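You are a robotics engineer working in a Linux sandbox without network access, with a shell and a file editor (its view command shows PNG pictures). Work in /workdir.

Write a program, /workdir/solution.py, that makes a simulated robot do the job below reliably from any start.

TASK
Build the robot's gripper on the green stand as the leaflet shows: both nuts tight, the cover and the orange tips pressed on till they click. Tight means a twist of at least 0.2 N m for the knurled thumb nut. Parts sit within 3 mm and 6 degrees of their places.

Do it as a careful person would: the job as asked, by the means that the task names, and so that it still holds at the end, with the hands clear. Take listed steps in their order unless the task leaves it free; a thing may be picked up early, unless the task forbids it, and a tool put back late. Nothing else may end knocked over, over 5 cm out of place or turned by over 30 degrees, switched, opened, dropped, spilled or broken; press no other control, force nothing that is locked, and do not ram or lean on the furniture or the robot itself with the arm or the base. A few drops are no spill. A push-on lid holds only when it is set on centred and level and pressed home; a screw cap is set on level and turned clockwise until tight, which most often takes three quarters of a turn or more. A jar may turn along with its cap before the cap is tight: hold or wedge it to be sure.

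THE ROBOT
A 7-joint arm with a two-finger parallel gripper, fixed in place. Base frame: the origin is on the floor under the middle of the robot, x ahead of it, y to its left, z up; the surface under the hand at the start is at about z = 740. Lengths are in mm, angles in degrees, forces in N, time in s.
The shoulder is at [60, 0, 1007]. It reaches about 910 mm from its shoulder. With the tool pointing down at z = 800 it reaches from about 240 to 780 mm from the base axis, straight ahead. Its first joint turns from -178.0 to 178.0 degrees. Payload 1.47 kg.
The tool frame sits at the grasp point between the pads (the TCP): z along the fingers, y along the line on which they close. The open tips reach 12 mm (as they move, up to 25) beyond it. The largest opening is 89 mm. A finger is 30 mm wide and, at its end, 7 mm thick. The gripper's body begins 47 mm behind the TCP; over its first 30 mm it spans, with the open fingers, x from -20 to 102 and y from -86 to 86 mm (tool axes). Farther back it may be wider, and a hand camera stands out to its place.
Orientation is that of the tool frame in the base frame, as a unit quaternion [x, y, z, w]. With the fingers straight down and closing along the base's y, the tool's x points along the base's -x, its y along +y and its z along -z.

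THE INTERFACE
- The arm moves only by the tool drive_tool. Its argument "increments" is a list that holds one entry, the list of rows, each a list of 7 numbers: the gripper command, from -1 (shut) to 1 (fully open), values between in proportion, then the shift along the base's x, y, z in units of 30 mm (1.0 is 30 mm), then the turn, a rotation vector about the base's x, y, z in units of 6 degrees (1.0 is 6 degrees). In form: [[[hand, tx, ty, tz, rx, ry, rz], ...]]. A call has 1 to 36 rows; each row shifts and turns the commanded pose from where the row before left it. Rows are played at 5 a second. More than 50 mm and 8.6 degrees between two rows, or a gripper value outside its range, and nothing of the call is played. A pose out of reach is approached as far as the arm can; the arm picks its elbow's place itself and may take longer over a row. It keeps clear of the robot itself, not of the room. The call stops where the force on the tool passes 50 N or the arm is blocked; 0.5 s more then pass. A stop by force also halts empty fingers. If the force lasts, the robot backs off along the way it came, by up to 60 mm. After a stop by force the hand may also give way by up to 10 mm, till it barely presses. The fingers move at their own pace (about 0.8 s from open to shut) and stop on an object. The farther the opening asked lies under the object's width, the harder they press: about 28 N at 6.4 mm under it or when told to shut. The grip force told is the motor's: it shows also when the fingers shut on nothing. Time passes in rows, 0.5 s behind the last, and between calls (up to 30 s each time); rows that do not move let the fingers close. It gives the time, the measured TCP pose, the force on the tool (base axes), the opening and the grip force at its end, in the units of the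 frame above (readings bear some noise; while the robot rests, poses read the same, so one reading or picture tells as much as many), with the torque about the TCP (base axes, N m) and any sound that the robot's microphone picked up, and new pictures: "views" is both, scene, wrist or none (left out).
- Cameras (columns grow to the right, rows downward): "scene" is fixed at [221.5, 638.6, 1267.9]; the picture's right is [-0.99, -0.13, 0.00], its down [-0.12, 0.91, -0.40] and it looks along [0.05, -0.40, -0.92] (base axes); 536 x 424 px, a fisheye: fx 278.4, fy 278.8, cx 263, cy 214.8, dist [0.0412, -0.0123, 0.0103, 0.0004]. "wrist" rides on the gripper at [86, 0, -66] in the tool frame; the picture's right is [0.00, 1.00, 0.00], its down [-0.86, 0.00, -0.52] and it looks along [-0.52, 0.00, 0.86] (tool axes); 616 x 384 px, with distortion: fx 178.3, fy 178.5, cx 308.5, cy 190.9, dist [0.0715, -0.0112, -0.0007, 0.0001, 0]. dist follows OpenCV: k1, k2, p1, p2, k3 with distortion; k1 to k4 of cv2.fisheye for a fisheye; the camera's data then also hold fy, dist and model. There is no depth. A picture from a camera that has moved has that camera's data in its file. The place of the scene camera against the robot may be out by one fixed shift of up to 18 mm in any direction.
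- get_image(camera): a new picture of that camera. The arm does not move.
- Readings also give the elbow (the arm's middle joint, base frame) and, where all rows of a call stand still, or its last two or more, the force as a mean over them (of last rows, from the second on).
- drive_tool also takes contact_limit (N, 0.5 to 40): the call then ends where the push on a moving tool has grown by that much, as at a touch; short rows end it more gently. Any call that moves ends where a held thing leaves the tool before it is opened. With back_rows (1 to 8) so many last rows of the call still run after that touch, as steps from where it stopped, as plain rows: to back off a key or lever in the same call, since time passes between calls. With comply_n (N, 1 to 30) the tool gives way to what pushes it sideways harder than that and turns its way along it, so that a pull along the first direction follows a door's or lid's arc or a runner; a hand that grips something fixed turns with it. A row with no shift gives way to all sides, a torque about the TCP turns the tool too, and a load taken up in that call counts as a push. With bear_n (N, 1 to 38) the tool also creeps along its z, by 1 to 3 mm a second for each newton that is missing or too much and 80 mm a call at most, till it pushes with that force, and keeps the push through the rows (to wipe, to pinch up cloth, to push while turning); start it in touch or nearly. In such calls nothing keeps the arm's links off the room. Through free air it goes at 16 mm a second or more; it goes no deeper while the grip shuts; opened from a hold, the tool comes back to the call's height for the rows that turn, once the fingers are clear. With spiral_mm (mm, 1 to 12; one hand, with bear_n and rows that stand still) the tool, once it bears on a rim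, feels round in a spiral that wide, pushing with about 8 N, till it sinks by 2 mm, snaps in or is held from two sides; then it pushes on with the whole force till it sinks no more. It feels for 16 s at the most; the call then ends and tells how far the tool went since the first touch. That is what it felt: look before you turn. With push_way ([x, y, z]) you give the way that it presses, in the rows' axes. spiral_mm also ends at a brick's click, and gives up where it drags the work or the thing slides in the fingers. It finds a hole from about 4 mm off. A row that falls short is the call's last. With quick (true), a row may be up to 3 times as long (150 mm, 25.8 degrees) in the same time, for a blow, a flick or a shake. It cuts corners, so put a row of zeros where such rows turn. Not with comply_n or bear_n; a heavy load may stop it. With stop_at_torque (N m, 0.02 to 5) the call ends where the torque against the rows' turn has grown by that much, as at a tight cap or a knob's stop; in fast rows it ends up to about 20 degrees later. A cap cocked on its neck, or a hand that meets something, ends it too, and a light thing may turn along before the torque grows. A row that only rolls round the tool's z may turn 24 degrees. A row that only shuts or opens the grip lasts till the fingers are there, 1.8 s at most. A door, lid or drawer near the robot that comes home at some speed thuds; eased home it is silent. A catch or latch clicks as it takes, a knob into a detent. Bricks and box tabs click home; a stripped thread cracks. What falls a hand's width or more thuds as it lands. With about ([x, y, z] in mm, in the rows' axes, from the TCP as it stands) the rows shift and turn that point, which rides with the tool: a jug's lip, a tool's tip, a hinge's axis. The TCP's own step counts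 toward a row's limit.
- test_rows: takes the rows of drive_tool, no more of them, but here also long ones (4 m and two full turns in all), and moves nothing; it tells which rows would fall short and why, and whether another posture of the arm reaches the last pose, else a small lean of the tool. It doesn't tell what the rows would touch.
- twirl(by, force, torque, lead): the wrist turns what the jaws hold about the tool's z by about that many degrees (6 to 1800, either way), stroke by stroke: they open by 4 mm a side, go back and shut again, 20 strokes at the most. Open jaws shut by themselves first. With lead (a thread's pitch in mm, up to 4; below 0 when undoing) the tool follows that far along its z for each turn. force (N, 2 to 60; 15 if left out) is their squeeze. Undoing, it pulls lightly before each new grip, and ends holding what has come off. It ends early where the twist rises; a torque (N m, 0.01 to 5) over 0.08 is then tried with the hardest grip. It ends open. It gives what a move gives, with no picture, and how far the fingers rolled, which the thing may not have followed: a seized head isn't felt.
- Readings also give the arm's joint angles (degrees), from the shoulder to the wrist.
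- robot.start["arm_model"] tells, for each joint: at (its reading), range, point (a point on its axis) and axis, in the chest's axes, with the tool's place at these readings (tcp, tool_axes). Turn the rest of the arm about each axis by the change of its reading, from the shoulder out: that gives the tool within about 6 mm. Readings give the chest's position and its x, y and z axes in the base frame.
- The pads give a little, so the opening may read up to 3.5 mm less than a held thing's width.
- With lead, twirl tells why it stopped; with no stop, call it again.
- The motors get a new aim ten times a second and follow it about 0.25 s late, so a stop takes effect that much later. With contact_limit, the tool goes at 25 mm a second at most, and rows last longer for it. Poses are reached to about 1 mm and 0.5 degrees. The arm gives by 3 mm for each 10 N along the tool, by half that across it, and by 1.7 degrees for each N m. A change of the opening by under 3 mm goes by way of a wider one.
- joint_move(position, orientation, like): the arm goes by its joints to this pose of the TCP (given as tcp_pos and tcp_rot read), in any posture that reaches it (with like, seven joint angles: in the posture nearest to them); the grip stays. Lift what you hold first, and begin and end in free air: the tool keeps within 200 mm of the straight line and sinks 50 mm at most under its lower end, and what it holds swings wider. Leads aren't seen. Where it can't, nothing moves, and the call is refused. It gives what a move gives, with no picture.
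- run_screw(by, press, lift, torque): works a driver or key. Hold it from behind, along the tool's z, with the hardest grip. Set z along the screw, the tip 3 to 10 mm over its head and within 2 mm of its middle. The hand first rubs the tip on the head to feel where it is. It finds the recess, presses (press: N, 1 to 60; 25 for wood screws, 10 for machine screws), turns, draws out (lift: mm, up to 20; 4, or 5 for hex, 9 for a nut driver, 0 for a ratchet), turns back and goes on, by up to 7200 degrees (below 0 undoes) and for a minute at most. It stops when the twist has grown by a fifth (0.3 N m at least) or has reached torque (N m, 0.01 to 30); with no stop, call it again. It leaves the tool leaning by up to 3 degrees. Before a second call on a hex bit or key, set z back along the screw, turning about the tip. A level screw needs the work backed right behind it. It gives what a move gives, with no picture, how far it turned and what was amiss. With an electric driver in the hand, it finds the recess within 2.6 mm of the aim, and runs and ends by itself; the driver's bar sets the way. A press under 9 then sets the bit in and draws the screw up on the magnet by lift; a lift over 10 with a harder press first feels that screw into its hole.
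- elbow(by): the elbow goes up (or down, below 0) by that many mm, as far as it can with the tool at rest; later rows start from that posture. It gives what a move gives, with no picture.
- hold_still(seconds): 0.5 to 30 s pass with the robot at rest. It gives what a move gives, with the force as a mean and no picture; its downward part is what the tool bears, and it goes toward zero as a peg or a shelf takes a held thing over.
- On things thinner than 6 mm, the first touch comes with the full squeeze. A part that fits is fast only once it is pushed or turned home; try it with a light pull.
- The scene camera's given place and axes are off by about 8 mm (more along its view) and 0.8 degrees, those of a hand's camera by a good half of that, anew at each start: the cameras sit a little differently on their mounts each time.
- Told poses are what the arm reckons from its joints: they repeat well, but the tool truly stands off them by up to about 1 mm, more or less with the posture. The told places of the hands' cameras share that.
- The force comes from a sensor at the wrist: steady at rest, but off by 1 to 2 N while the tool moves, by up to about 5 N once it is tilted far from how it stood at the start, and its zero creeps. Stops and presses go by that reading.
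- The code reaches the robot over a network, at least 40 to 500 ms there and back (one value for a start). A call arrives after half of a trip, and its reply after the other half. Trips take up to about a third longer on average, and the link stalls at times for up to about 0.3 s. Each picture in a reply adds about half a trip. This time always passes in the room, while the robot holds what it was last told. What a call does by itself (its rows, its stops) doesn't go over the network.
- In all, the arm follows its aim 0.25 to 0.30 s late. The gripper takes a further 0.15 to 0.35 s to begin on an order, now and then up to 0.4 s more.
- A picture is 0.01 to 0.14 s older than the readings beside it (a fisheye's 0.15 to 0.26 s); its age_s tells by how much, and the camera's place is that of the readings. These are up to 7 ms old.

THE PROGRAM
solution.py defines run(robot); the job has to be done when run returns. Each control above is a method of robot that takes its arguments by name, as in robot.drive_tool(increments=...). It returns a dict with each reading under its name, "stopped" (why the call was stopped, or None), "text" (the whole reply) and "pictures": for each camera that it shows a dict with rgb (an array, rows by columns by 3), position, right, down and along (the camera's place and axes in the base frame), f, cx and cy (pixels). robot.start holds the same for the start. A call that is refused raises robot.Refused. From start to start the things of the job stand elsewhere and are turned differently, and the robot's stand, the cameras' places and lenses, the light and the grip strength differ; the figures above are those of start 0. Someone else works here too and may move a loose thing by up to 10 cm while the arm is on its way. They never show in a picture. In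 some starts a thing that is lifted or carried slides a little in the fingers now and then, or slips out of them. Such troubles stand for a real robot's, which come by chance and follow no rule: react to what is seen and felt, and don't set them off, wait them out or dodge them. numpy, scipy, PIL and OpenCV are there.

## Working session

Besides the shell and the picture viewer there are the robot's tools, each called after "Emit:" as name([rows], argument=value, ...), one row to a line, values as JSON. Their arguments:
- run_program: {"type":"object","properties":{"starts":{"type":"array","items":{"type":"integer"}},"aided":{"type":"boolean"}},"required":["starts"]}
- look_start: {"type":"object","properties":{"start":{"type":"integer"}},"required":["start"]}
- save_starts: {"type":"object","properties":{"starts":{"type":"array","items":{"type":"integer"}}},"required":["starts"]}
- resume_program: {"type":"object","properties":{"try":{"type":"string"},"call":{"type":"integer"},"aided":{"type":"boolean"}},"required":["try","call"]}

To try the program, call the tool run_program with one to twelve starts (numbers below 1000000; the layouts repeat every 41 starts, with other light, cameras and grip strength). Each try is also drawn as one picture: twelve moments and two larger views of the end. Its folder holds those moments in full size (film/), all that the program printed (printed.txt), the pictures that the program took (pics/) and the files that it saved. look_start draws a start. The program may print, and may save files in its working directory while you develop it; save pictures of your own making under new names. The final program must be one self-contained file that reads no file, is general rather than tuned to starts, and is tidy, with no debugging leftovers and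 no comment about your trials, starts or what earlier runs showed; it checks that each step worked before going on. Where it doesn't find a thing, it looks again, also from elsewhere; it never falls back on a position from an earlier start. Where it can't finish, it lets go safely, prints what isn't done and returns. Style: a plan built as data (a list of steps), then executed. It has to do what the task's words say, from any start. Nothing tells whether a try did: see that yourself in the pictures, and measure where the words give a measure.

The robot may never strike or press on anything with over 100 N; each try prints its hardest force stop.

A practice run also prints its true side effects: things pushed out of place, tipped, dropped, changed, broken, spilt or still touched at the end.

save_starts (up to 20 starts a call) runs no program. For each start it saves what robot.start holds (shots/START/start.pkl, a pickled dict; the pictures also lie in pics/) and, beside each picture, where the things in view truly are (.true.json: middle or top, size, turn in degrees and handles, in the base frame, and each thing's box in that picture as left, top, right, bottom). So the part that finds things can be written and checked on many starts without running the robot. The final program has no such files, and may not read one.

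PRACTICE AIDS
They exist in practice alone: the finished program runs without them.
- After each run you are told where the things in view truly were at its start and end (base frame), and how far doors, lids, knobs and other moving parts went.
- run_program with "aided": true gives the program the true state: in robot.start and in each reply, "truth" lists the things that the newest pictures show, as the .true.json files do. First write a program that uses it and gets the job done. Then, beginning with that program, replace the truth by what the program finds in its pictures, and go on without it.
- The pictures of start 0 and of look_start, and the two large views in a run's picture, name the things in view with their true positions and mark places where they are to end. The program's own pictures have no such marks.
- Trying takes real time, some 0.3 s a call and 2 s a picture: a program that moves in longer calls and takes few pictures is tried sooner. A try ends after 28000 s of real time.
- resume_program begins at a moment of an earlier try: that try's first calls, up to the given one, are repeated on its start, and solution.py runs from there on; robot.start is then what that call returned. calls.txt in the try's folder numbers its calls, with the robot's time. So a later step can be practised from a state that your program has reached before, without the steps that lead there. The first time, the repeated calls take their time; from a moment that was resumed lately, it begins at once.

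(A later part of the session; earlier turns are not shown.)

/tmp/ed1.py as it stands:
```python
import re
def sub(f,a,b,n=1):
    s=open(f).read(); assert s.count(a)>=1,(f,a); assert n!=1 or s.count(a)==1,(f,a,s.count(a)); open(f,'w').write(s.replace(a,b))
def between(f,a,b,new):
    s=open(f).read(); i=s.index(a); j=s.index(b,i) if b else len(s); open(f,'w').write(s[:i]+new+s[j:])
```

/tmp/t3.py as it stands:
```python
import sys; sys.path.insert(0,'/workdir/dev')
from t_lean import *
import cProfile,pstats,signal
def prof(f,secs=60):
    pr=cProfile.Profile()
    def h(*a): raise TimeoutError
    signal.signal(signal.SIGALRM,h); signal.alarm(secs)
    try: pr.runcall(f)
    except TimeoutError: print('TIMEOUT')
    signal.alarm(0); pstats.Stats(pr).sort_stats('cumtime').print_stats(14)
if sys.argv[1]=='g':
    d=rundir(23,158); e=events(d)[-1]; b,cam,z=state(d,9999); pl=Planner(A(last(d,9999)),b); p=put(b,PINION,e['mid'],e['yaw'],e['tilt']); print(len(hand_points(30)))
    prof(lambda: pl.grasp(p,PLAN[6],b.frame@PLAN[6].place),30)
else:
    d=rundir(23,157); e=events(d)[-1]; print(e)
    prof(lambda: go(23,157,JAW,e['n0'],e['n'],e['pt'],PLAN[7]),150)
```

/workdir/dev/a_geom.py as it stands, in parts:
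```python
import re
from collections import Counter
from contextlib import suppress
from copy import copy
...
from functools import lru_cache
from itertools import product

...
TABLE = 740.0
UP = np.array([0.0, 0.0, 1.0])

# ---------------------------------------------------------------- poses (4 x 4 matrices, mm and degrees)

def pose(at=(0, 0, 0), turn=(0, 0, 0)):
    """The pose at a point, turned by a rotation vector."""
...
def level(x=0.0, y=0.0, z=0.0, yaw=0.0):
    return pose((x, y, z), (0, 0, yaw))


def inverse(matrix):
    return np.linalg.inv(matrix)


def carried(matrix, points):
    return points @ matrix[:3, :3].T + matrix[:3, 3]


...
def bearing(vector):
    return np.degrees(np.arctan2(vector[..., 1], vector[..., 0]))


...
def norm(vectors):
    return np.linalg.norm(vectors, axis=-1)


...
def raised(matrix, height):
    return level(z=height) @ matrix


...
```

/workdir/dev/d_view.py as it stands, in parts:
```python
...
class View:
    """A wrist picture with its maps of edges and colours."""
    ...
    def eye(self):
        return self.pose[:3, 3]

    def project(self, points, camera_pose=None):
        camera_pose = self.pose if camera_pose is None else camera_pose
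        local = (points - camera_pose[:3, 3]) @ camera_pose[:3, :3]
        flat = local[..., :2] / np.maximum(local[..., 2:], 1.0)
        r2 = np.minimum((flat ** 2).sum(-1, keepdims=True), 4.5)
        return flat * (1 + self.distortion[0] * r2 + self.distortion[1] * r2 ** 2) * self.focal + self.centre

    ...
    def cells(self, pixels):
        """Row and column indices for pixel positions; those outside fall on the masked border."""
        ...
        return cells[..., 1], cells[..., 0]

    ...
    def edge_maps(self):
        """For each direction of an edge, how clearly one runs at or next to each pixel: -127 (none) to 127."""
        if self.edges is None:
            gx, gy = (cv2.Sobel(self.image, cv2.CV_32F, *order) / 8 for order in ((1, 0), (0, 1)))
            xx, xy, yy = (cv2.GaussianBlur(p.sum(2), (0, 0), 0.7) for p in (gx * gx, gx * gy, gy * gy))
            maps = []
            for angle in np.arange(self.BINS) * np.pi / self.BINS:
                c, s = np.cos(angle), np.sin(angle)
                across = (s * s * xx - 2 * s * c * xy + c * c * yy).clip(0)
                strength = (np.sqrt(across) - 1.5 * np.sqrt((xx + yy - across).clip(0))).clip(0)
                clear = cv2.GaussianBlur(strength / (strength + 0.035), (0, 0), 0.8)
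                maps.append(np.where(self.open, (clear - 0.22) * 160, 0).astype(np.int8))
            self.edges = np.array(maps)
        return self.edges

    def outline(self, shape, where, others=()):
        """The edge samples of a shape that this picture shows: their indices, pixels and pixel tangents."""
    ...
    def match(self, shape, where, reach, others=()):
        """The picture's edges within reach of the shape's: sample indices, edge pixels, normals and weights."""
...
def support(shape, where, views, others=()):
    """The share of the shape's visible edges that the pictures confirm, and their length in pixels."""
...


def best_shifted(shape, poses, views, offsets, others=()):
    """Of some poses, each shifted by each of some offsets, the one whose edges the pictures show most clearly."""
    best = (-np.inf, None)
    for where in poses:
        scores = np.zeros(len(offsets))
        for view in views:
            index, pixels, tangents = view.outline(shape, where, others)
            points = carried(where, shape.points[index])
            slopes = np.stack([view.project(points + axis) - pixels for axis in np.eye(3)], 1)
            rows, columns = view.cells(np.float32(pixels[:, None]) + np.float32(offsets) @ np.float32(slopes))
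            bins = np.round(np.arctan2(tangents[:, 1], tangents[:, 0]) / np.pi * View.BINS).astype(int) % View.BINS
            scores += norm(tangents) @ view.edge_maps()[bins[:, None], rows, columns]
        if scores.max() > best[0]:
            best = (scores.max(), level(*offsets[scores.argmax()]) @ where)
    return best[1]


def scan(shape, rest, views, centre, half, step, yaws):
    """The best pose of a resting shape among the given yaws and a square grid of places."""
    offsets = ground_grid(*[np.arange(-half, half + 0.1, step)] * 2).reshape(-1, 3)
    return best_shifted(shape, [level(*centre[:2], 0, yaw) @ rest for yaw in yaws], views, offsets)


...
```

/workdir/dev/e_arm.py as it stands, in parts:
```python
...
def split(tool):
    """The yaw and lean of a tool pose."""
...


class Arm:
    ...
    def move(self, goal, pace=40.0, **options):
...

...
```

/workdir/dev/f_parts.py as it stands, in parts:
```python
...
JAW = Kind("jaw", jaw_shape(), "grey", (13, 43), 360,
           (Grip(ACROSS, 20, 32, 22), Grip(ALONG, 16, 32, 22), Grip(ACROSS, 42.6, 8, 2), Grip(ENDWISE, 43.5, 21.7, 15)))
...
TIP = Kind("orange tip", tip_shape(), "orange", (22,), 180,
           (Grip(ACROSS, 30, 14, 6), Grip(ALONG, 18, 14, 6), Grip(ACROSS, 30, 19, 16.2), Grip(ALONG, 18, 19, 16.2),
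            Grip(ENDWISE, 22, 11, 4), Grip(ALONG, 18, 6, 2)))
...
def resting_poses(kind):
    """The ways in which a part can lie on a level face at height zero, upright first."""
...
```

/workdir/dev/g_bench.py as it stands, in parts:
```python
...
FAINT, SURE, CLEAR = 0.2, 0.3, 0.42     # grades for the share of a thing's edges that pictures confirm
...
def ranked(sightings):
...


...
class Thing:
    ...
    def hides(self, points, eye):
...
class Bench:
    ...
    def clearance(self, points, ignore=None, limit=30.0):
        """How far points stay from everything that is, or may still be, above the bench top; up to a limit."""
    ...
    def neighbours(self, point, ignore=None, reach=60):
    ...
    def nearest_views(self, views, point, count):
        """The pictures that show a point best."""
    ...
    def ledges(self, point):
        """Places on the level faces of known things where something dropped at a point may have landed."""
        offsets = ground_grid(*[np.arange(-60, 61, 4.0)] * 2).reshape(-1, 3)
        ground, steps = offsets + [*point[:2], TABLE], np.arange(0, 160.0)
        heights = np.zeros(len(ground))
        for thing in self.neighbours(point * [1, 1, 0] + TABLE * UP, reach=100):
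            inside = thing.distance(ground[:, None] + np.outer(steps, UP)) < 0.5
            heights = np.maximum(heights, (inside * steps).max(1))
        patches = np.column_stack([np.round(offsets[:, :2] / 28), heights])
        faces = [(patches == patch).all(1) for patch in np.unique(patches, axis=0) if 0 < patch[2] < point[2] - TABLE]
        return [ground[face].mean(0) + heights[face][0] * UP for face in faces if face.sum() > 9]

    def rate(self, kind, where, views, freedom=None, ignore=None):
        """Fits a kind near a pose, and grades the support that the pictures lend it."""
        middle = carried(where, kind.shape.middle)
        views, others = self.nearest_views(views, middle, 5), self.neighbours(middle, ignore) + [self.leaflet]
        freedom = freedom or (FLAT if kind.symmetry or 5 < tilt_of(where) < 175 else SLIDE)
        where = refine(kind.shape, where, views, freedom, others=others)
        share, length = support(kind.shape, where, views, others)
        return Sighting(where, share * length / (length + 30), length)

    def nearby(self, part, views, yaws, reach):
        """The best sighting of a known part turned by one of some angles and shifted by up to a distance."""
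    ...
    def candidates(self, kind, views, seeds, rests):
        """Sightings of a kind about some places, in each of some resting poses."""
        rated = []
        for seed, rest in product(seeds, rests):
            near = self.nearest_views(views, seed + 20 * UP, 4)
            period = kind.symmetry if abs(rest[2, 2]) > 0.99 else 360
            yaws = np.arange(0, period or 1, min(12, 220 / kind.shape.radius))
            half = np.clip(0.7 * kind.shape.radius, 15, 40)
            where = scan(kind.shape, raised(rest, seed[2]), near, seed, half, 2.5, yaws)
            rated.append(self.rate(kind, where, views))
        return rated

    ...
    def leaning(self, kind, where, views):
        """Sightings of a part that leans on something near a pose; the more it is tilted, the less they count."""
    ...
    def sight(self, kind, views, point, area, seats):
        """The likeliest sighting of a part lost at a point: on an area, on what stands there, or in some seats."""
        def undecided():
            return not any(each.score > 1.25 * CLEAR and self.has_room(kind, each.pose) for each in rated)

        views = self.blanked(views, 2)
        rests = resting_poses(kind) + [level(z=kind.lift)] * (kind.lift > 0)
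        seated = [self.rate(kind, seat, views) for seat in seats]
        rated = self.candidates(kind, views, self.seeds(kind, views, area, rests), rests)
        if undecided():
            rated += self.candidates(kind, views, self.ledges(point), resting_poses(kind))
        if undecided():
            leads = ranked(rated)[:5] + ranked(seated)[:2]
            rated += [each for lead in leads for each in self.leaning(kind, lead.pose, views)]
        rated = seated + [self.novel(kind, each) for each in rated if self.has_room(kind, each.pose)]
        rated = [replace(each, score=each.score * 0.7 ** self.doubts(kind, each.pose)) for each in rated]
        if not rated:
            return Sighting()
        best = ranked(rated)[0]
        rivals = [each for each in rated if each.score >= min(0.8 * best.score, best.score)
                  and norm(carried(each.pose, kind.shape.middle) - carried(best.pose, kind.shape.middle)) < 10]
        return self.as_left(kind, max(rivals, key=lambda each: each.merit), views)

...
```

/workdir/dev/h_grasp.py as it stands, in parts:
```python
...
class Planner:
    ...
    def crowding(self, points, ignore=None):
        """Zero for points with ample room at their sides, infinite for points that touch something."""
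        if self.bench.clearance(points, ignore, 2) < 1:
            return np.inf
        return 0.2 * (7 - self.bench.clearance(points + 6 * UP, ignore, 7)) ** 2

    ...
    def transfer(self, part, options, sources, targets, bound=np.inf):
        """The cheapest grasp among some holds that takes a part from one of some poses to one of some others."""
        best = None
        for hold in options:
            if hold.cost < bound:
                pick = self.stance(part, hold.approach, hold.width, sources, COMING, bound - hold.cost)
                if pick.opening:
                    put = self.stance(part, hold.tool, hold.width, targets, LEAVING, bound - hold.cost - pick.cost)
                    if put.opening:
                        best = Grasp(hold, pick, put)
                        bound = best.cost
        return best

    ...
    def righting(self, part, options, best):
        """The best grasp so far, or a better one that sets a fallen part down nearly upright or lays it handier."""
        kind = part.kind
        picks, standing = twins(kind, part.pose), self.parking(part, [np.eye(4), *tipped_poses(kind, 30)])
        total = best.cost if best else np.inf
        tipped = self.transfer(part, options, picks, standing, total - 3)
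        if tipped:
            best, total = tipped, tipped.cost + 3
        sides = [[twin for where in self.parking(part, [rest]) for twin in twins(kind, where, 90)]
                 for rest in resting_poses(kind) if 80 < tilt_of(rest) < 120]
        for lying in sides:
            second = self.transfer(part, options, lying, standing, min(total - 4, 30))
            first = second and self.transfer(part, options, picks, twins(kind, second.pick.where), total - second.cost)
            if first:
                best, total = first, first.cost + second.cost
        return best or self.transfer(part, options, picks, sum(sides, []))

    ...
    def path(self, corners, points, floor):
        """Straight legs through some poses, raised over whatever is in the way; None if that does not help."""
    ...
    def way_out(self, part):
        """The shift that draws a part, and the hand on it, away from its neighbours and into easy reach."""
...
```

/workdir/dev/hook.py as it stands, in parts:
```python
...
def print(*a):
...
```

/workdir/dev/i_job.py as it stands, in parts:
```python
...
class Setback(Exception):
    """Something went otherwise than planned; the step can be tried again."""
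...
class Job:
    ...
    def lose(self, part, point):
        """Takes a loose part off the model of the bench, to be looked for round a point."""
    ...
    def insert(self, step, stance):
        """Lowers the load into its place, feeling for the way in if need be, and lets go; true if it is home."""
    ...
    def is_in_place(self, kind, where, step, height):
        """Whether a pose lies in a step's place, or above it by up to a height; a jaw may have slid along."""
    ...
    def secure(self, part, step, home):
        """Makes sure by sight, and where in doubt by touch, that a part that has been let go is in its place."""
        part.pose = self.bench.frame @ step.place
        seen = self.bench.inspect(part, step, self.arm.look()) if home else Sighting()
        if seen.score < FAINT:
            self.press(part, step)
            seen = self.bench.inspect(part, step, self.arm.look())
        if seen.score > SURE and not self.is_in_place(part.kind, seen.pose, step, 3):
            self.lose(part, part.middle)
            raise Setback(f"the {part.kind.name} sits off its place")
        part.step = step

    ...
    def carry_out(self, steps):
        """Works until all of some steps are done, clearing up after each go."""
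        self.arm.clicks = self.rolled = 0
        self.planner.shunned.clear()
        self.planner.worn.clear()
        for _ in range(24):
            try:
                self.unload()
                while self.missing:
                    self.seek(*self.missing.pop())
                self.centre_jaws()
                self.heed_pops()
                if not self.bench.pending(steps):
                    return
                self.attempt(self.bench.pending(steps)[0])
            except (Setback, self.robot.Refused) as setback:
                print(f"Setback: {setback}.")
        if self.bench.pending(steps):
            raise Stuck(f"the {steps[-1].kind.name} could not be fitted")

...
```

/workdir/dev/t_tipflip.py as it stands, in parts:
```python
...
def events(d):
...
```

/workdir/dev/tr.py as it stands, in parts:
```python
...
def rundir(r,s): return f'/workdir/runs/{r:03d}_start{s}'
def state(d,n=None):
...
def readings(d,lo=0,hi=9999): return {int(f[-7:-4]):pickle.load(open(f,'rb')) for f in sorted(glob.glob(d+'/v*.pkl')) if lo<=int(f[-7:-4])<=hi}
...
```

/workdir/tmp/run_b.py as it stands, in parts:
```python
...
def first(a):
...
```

```bash
cd /workdir/dev; cat e_arm.py; cat hook.py; cat build.py
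```

```text
from d_view import *
# ---------------------------------------------------------------- the arm

DOWN = pose(turn=(0, 180, 0))


def tool_pose(at, yaw, lean=(0, 0, 0)):
    """The tool pointing down with its camera opposite the yaw's heading, then leant by a level rotation vector."""
    return pose(at, lean) @ level(yaw=yaw) @ DOWN


def lean_toward(direction, angle):
    """The lean that swings the fingertips toward a heading."""
    return heading(direction - 90) * angle


def yaw_of(tool):
    return np.degrees(np.arctan2(-tool[..., 1, 0] - tool[..., 0, 1], tool[..., 1, 1] - tool[..., 0, 0]))


def split(tool):
    """The yaw and lean of a tool pose."""
    axis = np.cross(-UP, tool[:3, 2])
    return yaw_of(tool), axis / max(norm(axis), 1e-9) * angle_between(-UP, tool[:3, 2])


class Arm:
    """Moves and readings. Every move is sent as steps from the measured pose."""

    def __init__(self, robot):
        self.robot = robot
        self.reading = robot.start
        self.shoulder = np.array(robot.start["chest position"]) + robot.start["arm_model"]["point"][0]
        self.camera = Camera(robot.start["pictures"]["wrist"])
        self.order = self.opening
        self.origin = self.tool     # where the last move began
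        self.clicks = self.pops = 0

    @property
    def tool(self):
        return pose(self.reading["tcp_pos"], Rotation.from_quat(self.reading["tcp_rot"]).as_rotvec(degrees=True))

    @property
    def opening(self):
        return self.reading["grip_width"]

    @property
    def push(self):
        return self.reading["wrist_force"][2]

    @property
    def stop(self):
        return self.reading["stopped"] or ""

    @property
    def joints(self):
        return self.reading["joint angles"]

    def azimuth(self, point):
        return bearing(point - self.shoulder)

    def distance(self, point):
        return norm(point[:2] - self.shoulder[:2])

    def spin(self, tool):
        """The last joint's angle for a tool pose, with the elbow up."""
        return wrapped(self.azimuth(tool[..., :3, 3]) - 180 - yaw_of(tool))

    def line(self, start, goal, pace=40.0, spin=None):
        """Evenly spaced poses after the start up to the goal.

        The tool turns the short way or, if the last joint's angle at the start is given, the way that it allows."""
        (yaw0, lean0), (yaw1, lean1) = split(start), split(goal)
        turn, shift = wrapped(yaw1 - yaw0), goal[:3, 3] - start[:3, 3]
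        if spin is not None:
            swing = wrapped(self.azimuth(goal[:3, 3]) - self.azimuth(start[:3, 3]))
            turn += 360 * round((swing + spin + wrapped(self.spin(start) - spin) - self.spin(goal) - turn) / 360)
        count = int(max(norm(shift) / pace, (abs(turn) + norm(lean1 - lean0)) / 7)) + 1
        return [tool_pose(start[:3, 3] + shift * t, yaw0 + turn * t, lean0 + (lean1 - lean0) * t)
                for t in np.arange(1, count + 1) / count]

    def wrist(self, tools):
        """Where the wrist joint is for tool poses: behind the tool and off its axis."""
        at, axis = tools[..., :3, 3], tools[..., :3, 2]
        outward = heading(self.azimuth(at))
        offset = outward - axis * (axis * outward).sum(-1, keepdims=True)
        return at - 247 * axis - 76 * offset / (norm(offset)[..., None] + 1e-9)

    def strain(self, tools):
        """How awkward tool poses are for the arm; infinite where they are not well within reach."""
        wrist = self.wrist(tools)
        stretch, spin = norm(wrist - self.shoulder), np.abs(self.spin(tools))
        lean = angle_between(tools[..., :3, 2], -UP)
        within = (stretch > 168) & (stretch < 628) & (lean < 76) & (spin < 150) & (wrist[..., 2] > TABLE + 75)
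        cost = 0.05 * (lean + np.maximum(spin - 105, 0) + np.maximum(stretch - 605, 0)) + 0.004 * spin
        return np.where(within, cost, np.inf)

    def shortfall(self, poses):
        """Which of some poses in a row the robot says it would not reach."""
        tested = poses[::-(len(poses) // 36 + 1)][::-1]
        verdict = self.robot.test_rows(increments=[self.rows(tested)]).get("would fall short", "")
        short = np.zeros(len(tested), bool)
        short[[int(row) - 1 for row in re.findall(r"\d+", verdict.split("(")[0])]] = True
        return short

    def rows(self, poses):
        grip = float(np.clip(self.order / 44.5 - 1, -1, 1))
        return [[grip, *map(float, (b - a)[:3, 3] / 30), *map(float, turn_of(b @ inverse(a)) / 6)]
                for a, b in zip([self.tool, *poses], poses)]

    def take(self, reading):
        """Takes in a reply; false if the move was stopped."""
        self.reading = reading
        heard = str(reading.get("heard"))
        self.clicks += "snap" in heard or "click" in heard
        self.pops += "pop" in heard
        return not reading["stopped"]

    def follow(self, poses, **options):
        rows, self.origin = self.rows(poses), self.tool
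        return all(self.take(self.robot.drive_tool(increments=[rows[first:first + 36]], **options))
                   for first in range(0, len(rows), 36))

    def move(self, goal, pace=40.0, **options):
        return self.follow(self.line(self.tool, goal, pace), **options)

    def swing(self, goal):
        """A move in which the wrist may turn a long way."""
        return self.follow(self.line(self.tool, goal, spin=self.joints[6]))

    def rise(self, height, pace=12.0):
        return self.move(raised(self.tool, height), pace)

    def sink(self, depth, limit, pace=2.5):
        """Goes straight down; false if it met a push of the limit on the way."""
        return self.move(raised(self.tool, -depth), pace, contact_limit=limit)

    def align(self, goal, point):
        """Takes a pose, and corrects until a point given in the tool frame is where that pose puts it."""
        for attempt in range(5):
            aim = goal.copy()
            askew = norm(turn_of(goal @ inverse(self.tool))) > 0.5
            if not askew:
                aim[:3, :3] = self.tool[:3, :3]
            aim[:3, 3] += carried(goal, point) - carried(aim, point)
            error = (aim - self.tool)[:3, 3]
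            if norm(error[:2]) < 0.5 + 0.15 * attempt and abs(error[2]) < 0.9 and (not askew or attempt > 1):
                break
            if not self.move(aim, 10):
                return False
        return norm(carried(goal, point) - carried(self.tool, point)) < 2.5

    def stay(self, rows, **options):
        return self.follow([self.tool] * rows, **options)

    def grip(self, opening):
        self.order = opening
        self.stay(1)

    def twirl(self, **options):
        """Turns what the fingers hold, stroke by stroke; gives how far they rolled."""
        self.take(self.robot.twirl(**options))
        self.order = self.opening
        return abs(self.reading["fingers rolled"])

    def look(self):
        self.stay(2, views="wrist")
        return View(self.reading, self.camera)

    def raise_elbow(self):
        with suppress(self.robot.Refused):
            self.take(self.robot.elbow(by=300))

    def untwist(self, stand):
        """Brings the arm back to its plain posture; if raising the elbow is not enough, high in front of the stand."""
        if abs(self.joints[2]) > 35:
            self.raise_elbow()
        if max(abs(self.joints[2]), abs(self.joints[4])) > 80:
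            outward = float(self.azimuth(stand[:3, 3]))
            hub = stand[:3, 3] - 130 * heading(outward) + 300 * UP
            self.rise(hub[2] - self.tool[2, 3], 25)
            self.move(tool_pose(hub, yaw_of(self.tool)))
            plain = Rotation.from_matrix(tool_pose(hub, outward - 180)[:3, :3]).as_quat()
            with suppress(self.robot.Refused):
                self.take(self.robot.joint_move(position=hub.tolist(), orientation=plain.tolist(),
                                                like=[outward, 10, 0, 110, 0, 60, 0]))
import pickle as _pk, time as _tm, builtins as _bi, traceback as _tb
_run = run
_log = open('log.txt', 'w', buffering=1)
_J = {}
def _say(*a):
    _bi.print(*a, file=_log)
def print(*a):
    _say('##', *a)
    if not str(a[0]).startswith(' '): _bi.print(*a)
def _loc(m):
    j = _J.get('job')
    if j is None or j.bench is None: return m[:3, 3].round(1).tolist()
    q = inverse(j.bench.frame) @ m
    return '%s y%.1f t%.1f' % (q[:3, 3].round(1).tolist(), bearing(q[:, 0]), min(tilt_of(q), 180 - tilt_of(q)))
_KEYS = {'dowel pin': 'dowel pin', 'centring ring': 'centring ring', 'housing': 'housing', 'thumb nut': 'thumb nut', 'pinion': 'pinion', 'jaw': 'jaw', 'cover': 'gripper cover', 'finger': 'gripper finger', 'orange tip': 'grip tip'}
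def _truth(kind, where):
    j = _J['job']; c = carried(where, kind.shape.middle)
    ts = [t for t in j.arm.reading.get('truth') or [] if _KEYS.get(kind.name, '?') in t['name']]
    if not ts: return ''
    t = min(ts, key=lambda t: norm(np.array(t['centre']) - c)); p = kind.symmetry or 1e-6
    return 'TRUTH d%s yaw%.1f tilt%s' % ((j.bench.frame[:3, :3].T @ (np.array(t['centre']) - c)).round(1).tolist(), wrapped((t['yaw'] - bearing(where[:, 0])) * 360 / p) * p / 360, t.get('tilt'))
class _Robot:
    def __init__(s, r): s.r = r; s.start = r.start; s.Refused = r.Refused; s.n = 0
    def __getattr__(s, name):
        def call(**k):
            r = getattr(s.r, name)(**k); s.n += 1
            extra = [l[:150] for l in r['text'].split('\n') if not l.startswith(('time', 'tcp_', 'wrist_f', 'ft_t', 'grip_w', 'finger_f', 'joint', 'elbow', 'chest', 'mean f', 'stops so'))]
            if 'tcp_pos' in r:
                T = pose(r['tcp_pos'], Rotation.from_quat(r['tcp_rot']).as_rotvec(degrees=True))
                _say(s.n, r['time'], name[:5], len(k['increments'][0]) if 'increments' in k else '', {a: b for a, b in k.items() if a not in ('increments', 'push_way')} or '', _loc(T), 'F', r['wrist_force'], 'w', r['grip_width'], 'j%d,%d,%d' % tuple(r['joint angles'][2::2]), ' | '.join(extra))
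            if r.get('pictures'):
                _pk.dump({a: (({'wrist': dict(b['wrist'])}) if a == 'pictures' else b) for a, b in r.items()}, open('v%03d.pkl' % s.n, 'wb'))
            return r
        return call
def _wrap(cls, name, after):
    old = getattr(cls, name)
    def new(self, *a, **k):
        out = old(self, *a, **k)
        try: after(self, out, *a)
        except Exception: _say(_tb.format_exc())
        return out
    setattr(cls, name, new)
def _state(j, tag):
    b = j.bench
    _pk.dump(dict(frame=b.frame, mount=j.arm.camera.mount, wood=j.arm.camera.wood, bare=b.bare, top=b.top, room=[t.pose for t in b.room], held=j.held, load=j.load and j.load.kind.name,
                  things=[(t.kind.name if t.kind else 'stand' if t.shape is STAND else 'rest', t.pose, t.step and PLAN.index(t.step)) for t in b.things]), open('s%03d%s.pkl' % (j.robot.n, tag), 'wb'))
_wrap(Job, '__init__', lambda j, o, r: _J.update(job=j))
_wrap(Job, 'take_stock', lambda j, o: ([_say('## thing', t.kind.name, _loc(t.pose)) for t in j.bench.things if t.kind], _state(j, '')))
def _pt(kind, w): return '%s y%.0f t%.0f' % (carried(inverse(_J['job'].bench.frame) @ w, kind.shape.middle).round(1).tolist(), bearing((inverse(_J['job'].bench.frame) @ w)[:, 0]), tilt_of(w))
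_wrap(Bench, 'relocate', lambda b, o, part, views: _say('## relocate', part.kind.name, round(o.score, 2), (o.pose - part.pose)[:3, 3].round(1).tolist(), _truth(part.kind, o.pose)))
_wrap(Bench, 'sight', lambda b, o, kind, *a: (_state(_J['job'], ''), _say('## sight', kind.name, round(o.score, 2), *(() if o.pose is None else (_pt(kind, o.pose), _truth(kind, o.pose))))))
_wrap(Planner, 'grasp', lambda p, g, part, step, place: _say('## grasp', part.kind.name, _pt(part.kind, part.pose), g and 'direct %s lean %d/%d to t%d w%d h%.1f p%.1f q%.1f' % (g.direct, 180 - tilt_of(g.pick.where @ g.hold.approach), 180 - tilt_of(g.put.where @ g.hold.tool), tilt_of(g.put.where), g.hold.width, g.hold.cost, g.pick.cost, g.put.cost)))
_wrap(Planner, 'fingertips_on', lambda p, o, part: _say('## touch', part.kind.name, *(o and (_loc(o[0]), o[1]) or ('NONE',))))
_wrap(Planner, 'way_out', lambda p, o, part: _say('## drag', part.kind.name, (p.bench.frame[:3, :3].T @ o).round().tolist()))
_wrap(Job, 'lose', lambda j, o, part, point: (_state(j, ''), _say('## lose', part.kind.name, carried(inverse(j.bench.frame), point).round().tolist())))
_wrap(Job, 'secure', lambda j, o, part, *a: (_say('## placed', part.kind.name, _truth(part.kind, part.pose)), _state(j, '')))
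_wrap(Job, 'gap', lambda j, o, w: _say('## gap %.1f' % o, (_J['job'].bench.frame[:3, :3].T @ (j.arm.tool @ j.held - w)[:3, 3])[:2].round(1).tolist()))
def _true_x(part):
    j = _J['job']; tr = j.arm.reading.get('truth') or []
    ts = [t for t in tr if _KEYS[part.kind.name] in t['name']]; hs = [t for t in tr if 'housing' in t['name']]
    if not ts or not hs: return ''
    t = min(ts, key=lambda t: norm(np.array(t['centre']) - part.middle))
    return 'TRUE %.1f' % ((np.array(t['centre']) - hs[0]['centre']) @ j.bench.frame[:3, 0] - carried(part.step.place, part.shape.middle)[0])
_wrap(Bench, 'rate', lambda b, o, *a: _J.update(score=o.score))
_wrap(Bench, 'drift', lambda b, o, part, view: (_state(_J['job'], ''), _say('## drift', part.kind.name, part.step.jaw, o if o is None else round(o, 1), _true_x(part), 'score %.2f' % _J['score'])))
_fit = slipped_pose
def slipped_pose(shape, where, view):
    j = _J['job']; _state(j, ''); o = _fit(shape, where, view)
    _say('## hand', j.load.kind.name, _truth(j.load.kind, where), 'tool x', (j.bench.frame[:3, :3].T @ view.tool[:3, 0]).round(1).tolist(), *(() if o is None else ('SLID', (o - where)[:3, 3].round(1).tolist(), _truth(j.load.kind, o), 'tilt %.0f' % tilt_of(o))))
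    return o
def run(robot):
    t = _tm.process_time()
    try: _run(_Robot(robot))
    except Exception: print(_tb.format_exc())
    _say('cpu', _tm.process_time() - t)
import glob,re,sys
parts=[re.sub(r'^from [a-z]_\w+ import \*\n','\n\n',open(f).read()) for f in sorted(glob.glob('/workdir/dev/[a-i]_*.py'))]
s=''.join(parts)
if 'dev' in sys.argv: s+='\n\n'+open('/workdir/dev/hook.py').read()
open('/workdir/solution.py','w').write(s)
```

```bash
mkdir -p /workdir/bak/v23 && cp /workdir/dev/[a-i]_*.py /workdir/bak/v23/; cd /workdir/dev; cat > /tmp/e1.py <<'EOF'
exec(open('/tmp/ed1.py').read())
between('d_view.py','def best_shifted(','def scan(','''def best_shifted(shape, poses, views, offsets, others=()):
    """Of some poses, each shifted by each of some offsets, the one whose edges the pictures show most clearly."""
    best, shifts = (-np.inf, None), np.float32(np.column_stack([offsets, np.ones(len(offsets))])).T
    for where in poses:
        scores = np.zeros(len(offsets))
        for view in views:
            index, pixels, tangents = view.outline(shape, where, others)
            if len(index):
                points = carried(where, shape.points[index])
                slopes = view.project(points + np.eye(3)[:, None]) - pixels
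                xs, ys = np.ascontiguousarray(np.vstack([slopes, [pixels]]).T, np.float32) @ shifts
                scores += np.float32(norm(tangents)) @ view.edge_clarity(xs, ys, bearing(tangents))
        if scores.max() > best[0]:
            best = (scores.max(), level(*offsets[scores.argmax()]) @ where)
    return best[1]


''')
sub('d_view.py','''            self.edges = np.array(maps)
        return self.edges
''','''            self.edges = np.vstack(maps)
        return self.edges

    def edge_clarity(self, xs, ys, directions):
        """Looks up rows of pixel positions in the edge maps, each row in the map of its direction."""
        tops = np.round(directions / 180 * self.BINS) % self.BINS * self.size[1]
        rows = ys.clip(0, np.float32(self.size[1] - 1)) + np.float32(tops[:, None])
        return np.float32(cv2.remap(self.edge_maps(), xs, rows, cv2.INTER_NEAREST))
''')
sub('d_view.py','''"""For each direction of an edge, how clearly one runs at or next to each pixel: -127 (none) to 127."""''','''"""For each direction, one under the other: how clearly an edge runs at or next to each pixel, up to 127."""''')
EOF
python /tmp/e1.py; cat > /tmp/t4.py <<'EOF'
import sys; sys.path.insert(0,'/workdir/dev')
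from t_lean import *
import cProfile,pstats
d=rundir(23,157); e=events(d)[-1]; b,cam,z=state(d,e['n']); V=[View(q,cam) for q in readings(d,e['n0']+1,e['n']).values()]
p=carried(b.frame,np.array(e['pt'],float)); print(e,len(V))
src=open('/workdir/bak/v23/d_view.py').read(); import d_view
def old(shape, poses, views, offsets, others=()):
    best = (-np.inf, None)
    for where in poses:
        scores = np.zeros(len(offsets))
        for view in views:
            index, pixels, tangents = view.outline(shape, where, others)
            points = carried(where, shape.points[index])
            slopes = np.stack([view.project(points + axis) - pixels for axis in np.eye(3)], 1)
            rows, columns = view.cells(np.float32(pixels[:, None]) + np.float32(offsets) @ np.float32(slopes))
            bins = np.round(np.arctan2(tangents[:, 1], tangents[:, 0]) / np.pi * View.BINS).astype(int) % View.BINS
            scores += norm(tangents) @ view.edge_maps().reshape(12,384,616)[bins[:, None], rows, columns]
        if scores.max() > best[0]:
            best = (scores.max(), level(*offsets[scores.argmax()]) @ where)
    return best[1]
[v.edge_maps() for v in V[:4]]
new=d_view.best_shifted
for r in resting_poses(JAW)[:4]:
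  for f in (old,new):
    d_view.best_shifted=f; t=time.process_time(); w=d_view.scan(JAW.shape,raised(r,TABLE),V[:4],p,28,2.5,np.arange(0,360,5.5)); print(f.__name__,round(time.process_time()-t,2),w[:3,3].round(1))
pr=cProfile.Profile(); pr.runcall(lambda:d_view.scan(JAW.shape,raised(r,TABLE),V[:4],p,28,2.5,np.arange(0,360,5.5))); pstats.Stats(pr).sort_stats('tottime').print_stats(8)
EOF
OMP_NUM_THREADS=1 python /tmp/t4.py
```

```text
{'n0': 251, 'n': 263, 'kind': Kind(name='jaw', shape=<b_shapes.Shape object at 0x7fbf5254a9f0>, colour='grey', tops=(13, 43), symmetry=360, grips=(Grip(turn=(0, 0, 0), width=20, pinch=32, tips=22), Grip(turn=(0, 0, 90), width=16, pinch=32, tips=22), Grip(turn=(0, 0, 0), width=42.6, pinch=8, tips=2), Grip(turn=(90, 0, 0), width=43.5, pinch=21.7, tips=15)), reversible=False, mirror=False, lift=0.0), 'score': 0.53, 'mid': [-19.2, -4.8, 86.7], 'yaw': -3.0, 'tilt': 20, 'truth': ' TRUTH d[0.5, -0.7, 0.3] yaw-0.2 tilt20', 'pt': [-12.0, 5.0, 144.0]} 4
old 0.69 [473.9  95.8 740. ]
best_shifted 0.31 [473.9  95.8 740. ]
old 0.58 [450.9  97.7 767.1]
best_shifted 0.29 [450.9  97.7 767.1]
old 0.63 [498.1 100.8 753.7]
best_shifted 0.3 [498.1 100.8 753.7]
old 0.66 [536.9 107.1 764.6]
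best_shifted 0.25 [536.9 107.1 764.6]
         45631 function calls in 0.226 seconds

   Ordered by: internal time
   List reduced from 107 to 8 due to restriction <8>

   ncalls  tottime  percall  cumtime  percall filename:lineno(function)
     4031    0.044    0.000    0.044    0.000 {method 'reduce' of 'numpy.ufunc' objects}
      264    0.033    0.000    0.033    0.000 {remap}
      264    0.031    0.000    0.069    0.000 /workdir/dev/b_shapes.py:89(hides)
        1    0.026    0.026    0.225    0.225 /workdir/dev/d_view.py:224(best_shifted)
      264    0.024    0.000    0.063    0.000 /workdir/dev/d_view.py:122(edge_clarity)
      792    0.021    0.000    0.027    0.000 /workdir/dev/d_view.py:57(project)
      264    0.007    0.000    0.114    0.000 /workdir/dev/d_view.py:128(outline)
```

```bash
cd /workdir/dev; cat > /tmp/e2.py <<'EOF'
exec(open('/tmp/ed1.py').read())
sub('d_view.py','''def best_shifted(''','''def tint(shape, where, colour, views, others=()):
    """The share of the shape's visible bulk that has a colour in the pictures."""
    points, hits = carried(where, shape.filling[:60]), []
    for view in views:
        cells = view.cells(view.project(points))
        shown = view.open[cells] & ~np.any([other.hides(points, view.eye) for other in others], axis=0)
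        hits.extend(view.colours[colour][cells][shown])
    return sum(hits) / max(len(hits), 1)


def best_shifted(''')
EOF
python /tmp/e2.py; cat > t_tint.py <<'EOF'
from t_tipflip import *
from collections import defaultdict
out=defaultdict(list)
for r,ss in ((20,range(100,170)),(21,range(100,170)),(22,range(100,170))):
  for s in ss:
    d=rundir(r,s)
    if not glob.glob(d+'/s[0-9]*.pkl') or not glob.glob(d+'/v*.pkl'): continue
    b,cam,z=state(d); n0=int(sorted(glob.glob(d+'/s[0-9]*.pkl'))[0][-7:-4]); V=[View(q,cam) for q in readings(d,6,n0).values()]
    for t in b.things:
        if t.kind and t.kind.colour!='grey':
            near=b.nearest_views(V,t.middle,5); out[t.kind.name,'loose'].append(tint(t.shape,t.pose,t.kind.colour,near,b.neighbours(t.middle,t)+[b.leaflet]))
    L=open(d+'/log.txt').read().split('\n'); n=0; R=sorted(int(f[-7:-4]) for f in glob.glob(d+'/v*.pkl'))
    for l in L:
        if re.match(r'\d+ ',l): n=int(l.split()[0])
        m=re.match(r'## placed (cover|orange tip|pinion|centring ring|housing)',l)
        if m:
            b,cam,z=state(d,n); k=max(q for q in R if q<=n); v=View(readings(d,k,k)[k],cam); t=[t for t in b.things if t.kind is KINDS[m[1]] and t.step][-1]
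            out[t.kind.name,'fitted'].append(tint(t.shape,t.pose,t.kind.colour,[v],b.neighbours(t.middle,t)+[b.leaflet]))
for k,v in sorted(out.items()): print(k,len(v),np.sort(v)[:6].round(2),np.median(v).round(2))
EOF
time OMP_NUM_THREADS=1 timeout 400 python t_tint.py
```

```text
Traceback (most recent call last):
  File "/workdir/dev/t_tint.py", line 17, in <module>
    b,cam,z=state(d,n); k=max(q for q in R if q<=n); v=View(readings(d,k,k)[k],cam); t=[t for t in b.things if t.kind is KINDS[m[1]] and t.step][-1]
                                                                                       ~~~~~~~~~~~~~~~~~~~~~~~~~~~~~~~~~~~~~~~~~~~~~~~~~~~~~~~~~^^^^
IndexError: list index out of range

real	0m5.123s
user	0m3.912s
sys	0m0.257s
```

```bash
cd /workdir/dev; sed -i 's/t=\[t for t in b.things if t.kind is KINDS\[m\[1\]\] and t.step\]\[-1\]/t=([None]+[t for t in b.things if t.kind is KINDS[m[1]] and norm((t.middle-b.frame[:3,3])[:2])<45])[-1]/; s/            out\[t.kind.name,.fitted.\]/            if t: out[t.kind.name,"fitted"]/' t_tint.py; time OMP_NUM_THREADS=1 timeout 400 python t_tint.py
```

```text
('centring ring', 'fitted') 34 [0.24 0.26 0.26 0.26 0.26 0.29] 0.32
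('centring ring', 'loose') 36 [0.35 0.64 0.68 0.7  0.7  0.73] 0.83
('cover', 'fitted') 42 [0.86 0.86 0.89 0.93 0.94 0.94] 0.98
('cover', 'loose') 36 [0.38 0.53 0.54 0.54 0.7  0.86] 0.89
('dowel block', 'loose') 36 [0.89 0.89 0.9  0.9  0.9  0.9 ] 0.93
('housing', 'fitted') 34 [0.6  0.6  0.61 0.63 0.65 0.65] 0.85
('housing', 'loose') 36 [0.48 0.7  0.76 0.8  0.83 0.83] 0.89
('orange tip', 'fitted') 53 [0.   0.78 0.78 0.84 0.86 0.86] 0.94
('orange tip', 'loose') 72 [0.4  0.59 0.6  0.96 0.96 0.96] 0.99
('pinion', 'fitted') 34 [0.05 0.2  0.22 0.24 0.32 0.46] 0.63
('pinion', 'loose') 36 [0.35 0.59 0.61 0.61 0.63 0.63] 0.85
real	0m9.315s
user	0m7.880s
sys	0m0.425s
```

```bash
cd /workdir/dev; cat > /tmp/e3.py <<'EOF'
exec(open('/tmp/ed1.py').read())
sub('a_geom.py','import re\n','import re\nimport time\n')
sub('a_geom.py','''

# ---------------------------------------------------------------- poses''','''

def within(seconds, items):
    """The items, for as long as working through them has taken less than some computing time."""
    end = time.process_time() + seconds
    return takewhile(lambda _: time.process_time() < end, items)


# ---------------------------------------------------------------- poses''')
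sub('a_geom.py','from itertools import product','from itertools import product, takewhile')
sub('g_bench.py','''        share, length = support(kind.shape, where, views, others)
        return Sighting''','''        share, length = support(kind.shape, where, views, others)
        if kind.colour in ("blue", "orange"):
            share *= min(1, 4 * tint(kind.shape, where, kind.colour, views, others))
        return Sighting''')
sub('g_bench.py','''        for seed, rest in product(seeds, rests):''','''        for seed, rest in within(25, product(seeds, rests)):''')
sub('g_bench.py','''        """Places on the level faces of known things where something dropped at a point may have landed."""''',
'''        """Places on the level faces of known things where something dropped at a point may lie; the nearest first."""''')
sub('g_bench.py','''        return [ground[face].mean(0) + heights[face][0] * UP for face in faces if face.sum() > 9]''',
'''        places = [ground[face].mean(0) + heights[face][0] * UP for face in faces if face.sum() > 9]
        return sorted(places, key=lambda place: norm(place - point))''')
sub('g_bench.py','''            leads = ranked(rated)[:5] + ranked(seated)[:2]
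            rated += [each for lead in leads for each in self.leaning(kind, lead.pose, views)]''',
'''            leads = ranked(rated)[:2] + ranked(seated)[:1] + ranked(rated)[2:5] + ranked(seated)[1:2]
            rated += [each for lead in within(25, leads) for each in self.leaning(kind, lead.pose, views)]''')
sub('h_grasp.py','''        if self.bench.clearance(points, ignore, 2) < 1:
            return np.inf''','''        if any(self.bench.clearance(points[::stride], ignore, 2) < 1 for stride in (17, 1)):
            return np.inf''')
EOF
python /tmp/e3.py; sed -i 's/^for k,v in sorted/if 0:pass\nfor k,v in sorted/' t_tint.py; python - <<'EOF'
s=open('/workdir/dev/t_tint.py').read().replace('if 0:pass\n','            if t and out[t.kind.name,"fitted"][-1]<0.1: print(d,n,l)\n'); open('/workdir/dev/t_tint.py','w').write(s)
EOF
OMP_NUM_THREADS=1 python t_tint.py | head -3; OMP_NUM_THREADS=1 python /tmp/t3.py g | head -30
```

```text
/workdir/runs/020_start121 227 ## placed pinion TRUTH d[0.2, -1.0, 11.5] yaw0.0 tilt8
/workdir/runs/022_start149 1017 ## placed orange tip TRUTH d[0.6, 0.1, -0.4] yaw0.0 tilt0
('centring ring', 'fitted') 34 [0.24 0.26 0.26 0.26 0.26 0.29] 0.32
3895
TIMEOUT
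         18913141 function calls (18913140 primitive calls) in 29.999 seconds

   Ordered by: cumulative time
   List reduced from 209 to 14 due to restriction <14>

   ncalls  tottime  percall  cumtime  percall filename:lineno(function)
      687    0.261    0.000   59.616    0.087 /workdir/dev/h_grasp.py:80(stance)
        2    0.001    0.001   30.021   15.010 /workdir/dev/h_grasp.py:103(transfer)
        1    0.000    0.000   30.000   30.000 /workdir/dev/h_grasp.py:122(grasp)
    21753    0.037    0.000   18.750    0.001 /workdir/dev/h_grasp.py:74(crowding)
    23281    0.011    0.000   18.702    0.001 {built-in method builtins.any}
    43882    0.032    0.000   18.698    0.000 /workdir/dev/h_grasp.py:76(<genexpr>)
    22191    3.949    0.000   18.691    0.001 /workdir/dev/g_bench.py:113(clearance)
  1506822    8.410    0.000    8.410    0.000 {method 'reduce' of 'numpy.ufunc' objects}
    21753    0.749    0.000    7.420    0.000 /workdir/dev/h_grasp.py:57(hindrance)
   154385    2.149    0.000    6.301    0.000 /workdir/dev/b_shapes.py:85(distance)
  1260929    5.763    0.000    5.763    0.000 /workdir/dev/a_geom.py:44(carried)
    68700    0.040    0.000    4.165    0.000 {built-in method builtins.min}
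   535207    0.378    0.000    4.159    0.000 /workdir/dev/a_geom.py:64(norm)
   108765    0.454    0.000    4.125    0.000 /workdir/dev/h_grasp.py:62(<genexpr>)
```

```bash
cd /workdir/dev; grep -n -B12 -A3 "placed orange tip TRUTH d\[0.6, 0.1, -0.4\]" ../runs/022_start149/log.txt | cut -c1-200; cat > /tmp/t5.py <<'EOF'
import sys; sys.path.insert(0,'/workdir/dev')
from t_tipflip import *
d=rundir(22,149); R=readings(d,1000,1017); k=max(R); b,cam,z=state(d,1017); v=View(R[k],cam)
print(k,[(t.kind.name,carried(inverse(b.frame),t.middle).round()) for t in b.things if t.kind is TIP])
im=v.rgb.copy(); m=np.dstack([v.colours['orange']*255,v.open*128,v.colours['blue']*255]).astype(np.uint8)
cv2.imwrite('/tmp/x.png',np.hstack([im,m])[...,::-1])
EOF
python /tmp/t5.py
```

```text
1153-1006 2117.7 drive 1  [30.4, 0.5, 169.9] y-0.0 t0.2 F [-3.1, -1.4, 9.4] w 30.0 j-23,12,80 
1154-1007 2119.9 drive 1  [30.2, 0.3, 170.0] y-0.0 t0.2 F [-0.3, -0.2, 0.9] w 40.0 j-23,12,80 
1155-1008 2121.1 drive 3  [30.3, -0.0, 179.7] y-0.0 t0.2 F [-0.5, -0.6, 0.6] w 40.0 j-23,12,80 
1156-## touch orange tip [30.0, -0.0, 175.7] y90.0 t0.0 1
1157-1009 2121.9 drive 1  [30.2, -0.1, 189.5] y-0.0 t0.2 F [-0.3, -0.5, 0.7] w 40.0 j-23,11,81 
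1158-1011 2126.5 drive 15  [30.6, -0.1, 197.9] y89.9 t0.2 F [-0.1, -0.3, 0.9] w 0.0 j-7,3,-3 
1159-1012 2127.3 drive 1  [30.5, -0.1, 197.8] y89.9 t0.2 F [-0.1, -0.5, 0.7] w 0.0 j-7,3,-3 
1160-1013 2131.3 drive 17 {'contact_limit': 20} [29.4, 0.3, 175.9] y89.9 t0.2 F [-4.2, -3.1, 14.9] w 0.0 j-7,3,-3 
1161-1014 2132.8 drive 4  [30.0, -0.6, 190.1] y89.9 t0.3 F [-0.2, 0.0, 0.3] w 0.0 j-7,3,-3 
1162-1016 2134.5 drive 5  [30.0, -0.1, 220.9] y89.8 t0.2 F [-0.4, -0.3, 0.5] w 49.6 j-9,4,-4 
1163-1017 2135.5 drive 2 {'views': 'wrist'} [30.0, -0.0, 220.7] y89.8 t0.2 F [-0.5, -0.3, 0.5] w 49.6 j-9,4,-4 
1164-## relocate orange tip 0.63 [0.3, 0.5, 0.0] TRUTH d[0.2, -0.4, -0.4] yaw-0.8 tilt0
1165:## placed orange tip TRUTH d[0.6, 0.1, -0.4] yaw0.0 tilt0
1166-1019 2138.4 drive 5  [-1.2, -45.0, 196.5] y90.3 t0.2 F [-0.3, 0.0, 0.9] w 9.2 j-8,2,0 
1167-1020 2139.4 drive 2 {'views': 'wrist'} [-0.8, -44.8, 196.7] y90.3 t0.2 F [-0.3, -0.3, 0.6] w 9.2 j-8,2,0 
1168-## drift orange tip left -0.9 TRUE -1.1 score 0.55Traceback (most recent call last):
  File "/tmp/t5.py", line 3, in <module>
    d=rundir(22,149); R=readings(d,1000,1017); k=max(R); b,cam,z=state(d,1017); v=View(R[k],cam)
                                                 ~~~^^^
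ValueError: max() iterable argument is empty
```

View /tmp/x.png

```text
The path /tmp/x.png does not exist. Please provide a valid path.
```

```bash
cd /workdir/dev; cat > /tmp/e4.py <<'EOF'
exec(open('/tmp/ed1.py').read())
sub('h_grasp.py','''        for hold in options:
            if hold.cost < bound:''','''        for hold in within(12, options):
            if hold.cost < bound:''')
sub('h_grasp.py','''        for lying in sides:
''','''        for lying in within(30, sides):
''')
sub('i_job.py','''        for _ in range(24):
            try:''','''        for _ in within(1000, range(24)):
            try:''')
sub('i_job.py','''self.arm.move(level(*self.planner.way_out(part)) @ arm.tool, 3, bear_n=6, push_way=[0, 0, -1])'''[5:],
'''arm.move(level(*self.planner.way_out(part)) @ arm.tool, 3, bear_n=6, push_way=[0, 0, -1], comply_n=10)''')
sub('i_job.py','''        if seen.score > SURE and not self.is_in_place(part.kind, seen.pose, step, 3):
            self.lose(part, part.middle)
            raise Setback(f"the {part.kind.name} sits off its place")
''','''        unproven = step.fixing == "click" and seen.score < FAINT and not self.arm.clicks
        if unproven or seen.score > SURE and not self.is_in_place(part.kind, seen.pose, step, 3):
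            self.lose(part, part.middle)
            raise Setback(f"the {part.kind.name} does not show in its place")
''')
EOF
python /tmp/e4.py; cat t_lie.py; (OMP_NUM_THREADS=1 timeout 500 python t_rec.py > /tmp/o1.txt 2>&1 &  OMP_NUM_THREADS=1 timeout 500 python t_lean.py > /tmp/o2.txt 2>&1; wait); cat /tmp/o1.txt /tmp/o2.txt
```

```text
from t_plan import *
from collections import Counter
def trial(s,index,ri,rng,verbose=True):
    arm,b,pl=world(s); step=PLAN[index]; k=step.kind; rest=resting_poses(k)[ri]
    for st in PLAN[:index]:
        ts=[t for t in b.parts(st.kind) if not t.step]
        if ts: ts[0].pose=b.frame@st.place; ts[0].step=st
    ps=[p for p in b.parts(k) if not p.step]
    if not ps: return None
    part=ps[0]; c=part.middle[:2].copy()
    for i in range(400):
        part.pose=level(*c+rng.normal(0,15+i/10,2),TABLE,rng.uniform(0,360))@rest
        pts=carried(part.pose,part_points(k))
        if b.clearance(pts,part)>0.3 and b.top[b.cell(pts)].all(): break
    o=[]; t0=time.time(); cl=b.clearance(pts,part)
    for it in range(5):
        g=pl.grasp(part,step,b.frame@step.place)
        if g is None: o.append('NONE'); break
        o.append('%s w%d h%.0f lean%d/%d'%('DIRECT' if g.direct else 'to%d'%tilt_of(g.put.where),g.hold.width,g.hold.cost,180-tilt_of(g.pick.where@g.hold.approach),180-tilt_of(g.put.where@g.hold.tool)))
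        if g.direct: break
        w=g.put.where; part.pose=level(*w[:2,3],TABLE,bearing(w[:,0])) if tilt_of(w)<40 else w
    ok=bool(g and g.direct)
    if verbose or not ok: print(s,k.name,ri,'cl%.0f r%.0f'%(cl,arm.distance(np.array([*c,0]))),' > '.join(o[:3]),'%.0fs'%(time.time()-t0),flush=True)
    return ok,len(o),time.time()-t0
if __name__=='__main__':
    rng=np.random.default_rng(0); C={}
    for case in sys.argv[2:]:
        index,ri=map(int,case.split(':')); res=[trial(s,index,ri,rng,False) for s in range(0,40,int(sys.argv[1]))]; res=[r for r in res if r]
        print('==',PLAN[index].kind.name,ri,sum(r[0] for r in res),'of',len(res),Counter(r[1] for r in res if r[0]),'max %.0fs'%max(r[2] for r in res),flush=True)
jaw (-158.2, -100.1, 10.6)
 to111 w42.6 h15 lean9/47 34s
 to111 w43.5 h12 lean44/21 19s
 to29 w16.0 h6 lean11/70 6s
 DIRECT w20.0 h0 lean0/0 0s
jaw (-95.7, -165.7, 7.9)
 to111 w43.5 h12 lean44/21 19s
 to29 w16.0 h6 lean11/70 6s
 DIRECT w20.0 h0 lean0/0 0s
jaw (-39.1, -142.7, 7.9)
 to111 w43.5 h12 lean44/21 20s
 to29 w16.0 h6 lean11/70 6s
 DIRECT w20.0 h0 lean0/0 0s
jaw (-38.5, -199.1, 7.9)
 to111 w16.0 h14 lean36/0 19s
 to29 w16.0 h6 lean11/70 6s
 DIRECT w20.0 h0 lean0/0 0s
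dowel
 NONE; tips (30, 1) way [ 32. -32.   0.]
 to90 w34.0 h4 lean2/1 4s
 to0 w12.0 h12 lean23/65 2s
 DIRECT w12.0 h0 lean0/0 0s
cover 0.5512676860524213 0.0
 to0 w56.0 h12 lean10/0 2s
 DIRECT w56.0 h0 lean0/0 0s
133 [(0, 1), (0, 1), (0, 1), (0, 1), (0, 1), (0, 1), (0, 12), (0, 1), (0, 1), (0, 1), (0, 1), (0, 1), (0, 1), (0, 1)] (30, 1)
135 [(0, 1), (0, 1), (0, 1), (0, 1), (0, 1), (0, 1), (0, 12), (0, 1), (0, 1), (0, 1), (0, 1), (0, 1), (0, 1), (0, 1)] (30, 1)
141 [(0, 1), (0, 1), (0, 1), (0, 1), (0, 1), (0, 1), (0, 12), (0, 1), (0, 1), (0, 1), (0, 1), (0, 1), (0, 1), (0, 1)] (30, 1)
142 [(0, 1), (0, 1), (0, 1), (0, 1), (0, 1), (0, 1), (0, 12), (0, 1), (0, 1), (0, 1), (0, 1), (0, 1), (0, 1), (0, 1)] (30, 1)
22 150 cover 4 0.64 [ -0.5 -15.8  92.3] 53 err [-0.2  0.6  0.7] 53 60s
22 150 cover 9 0.76 [  2.5 -59.3  15.5] 26 err [-0.6  1.5  0.5] 26 26s
```

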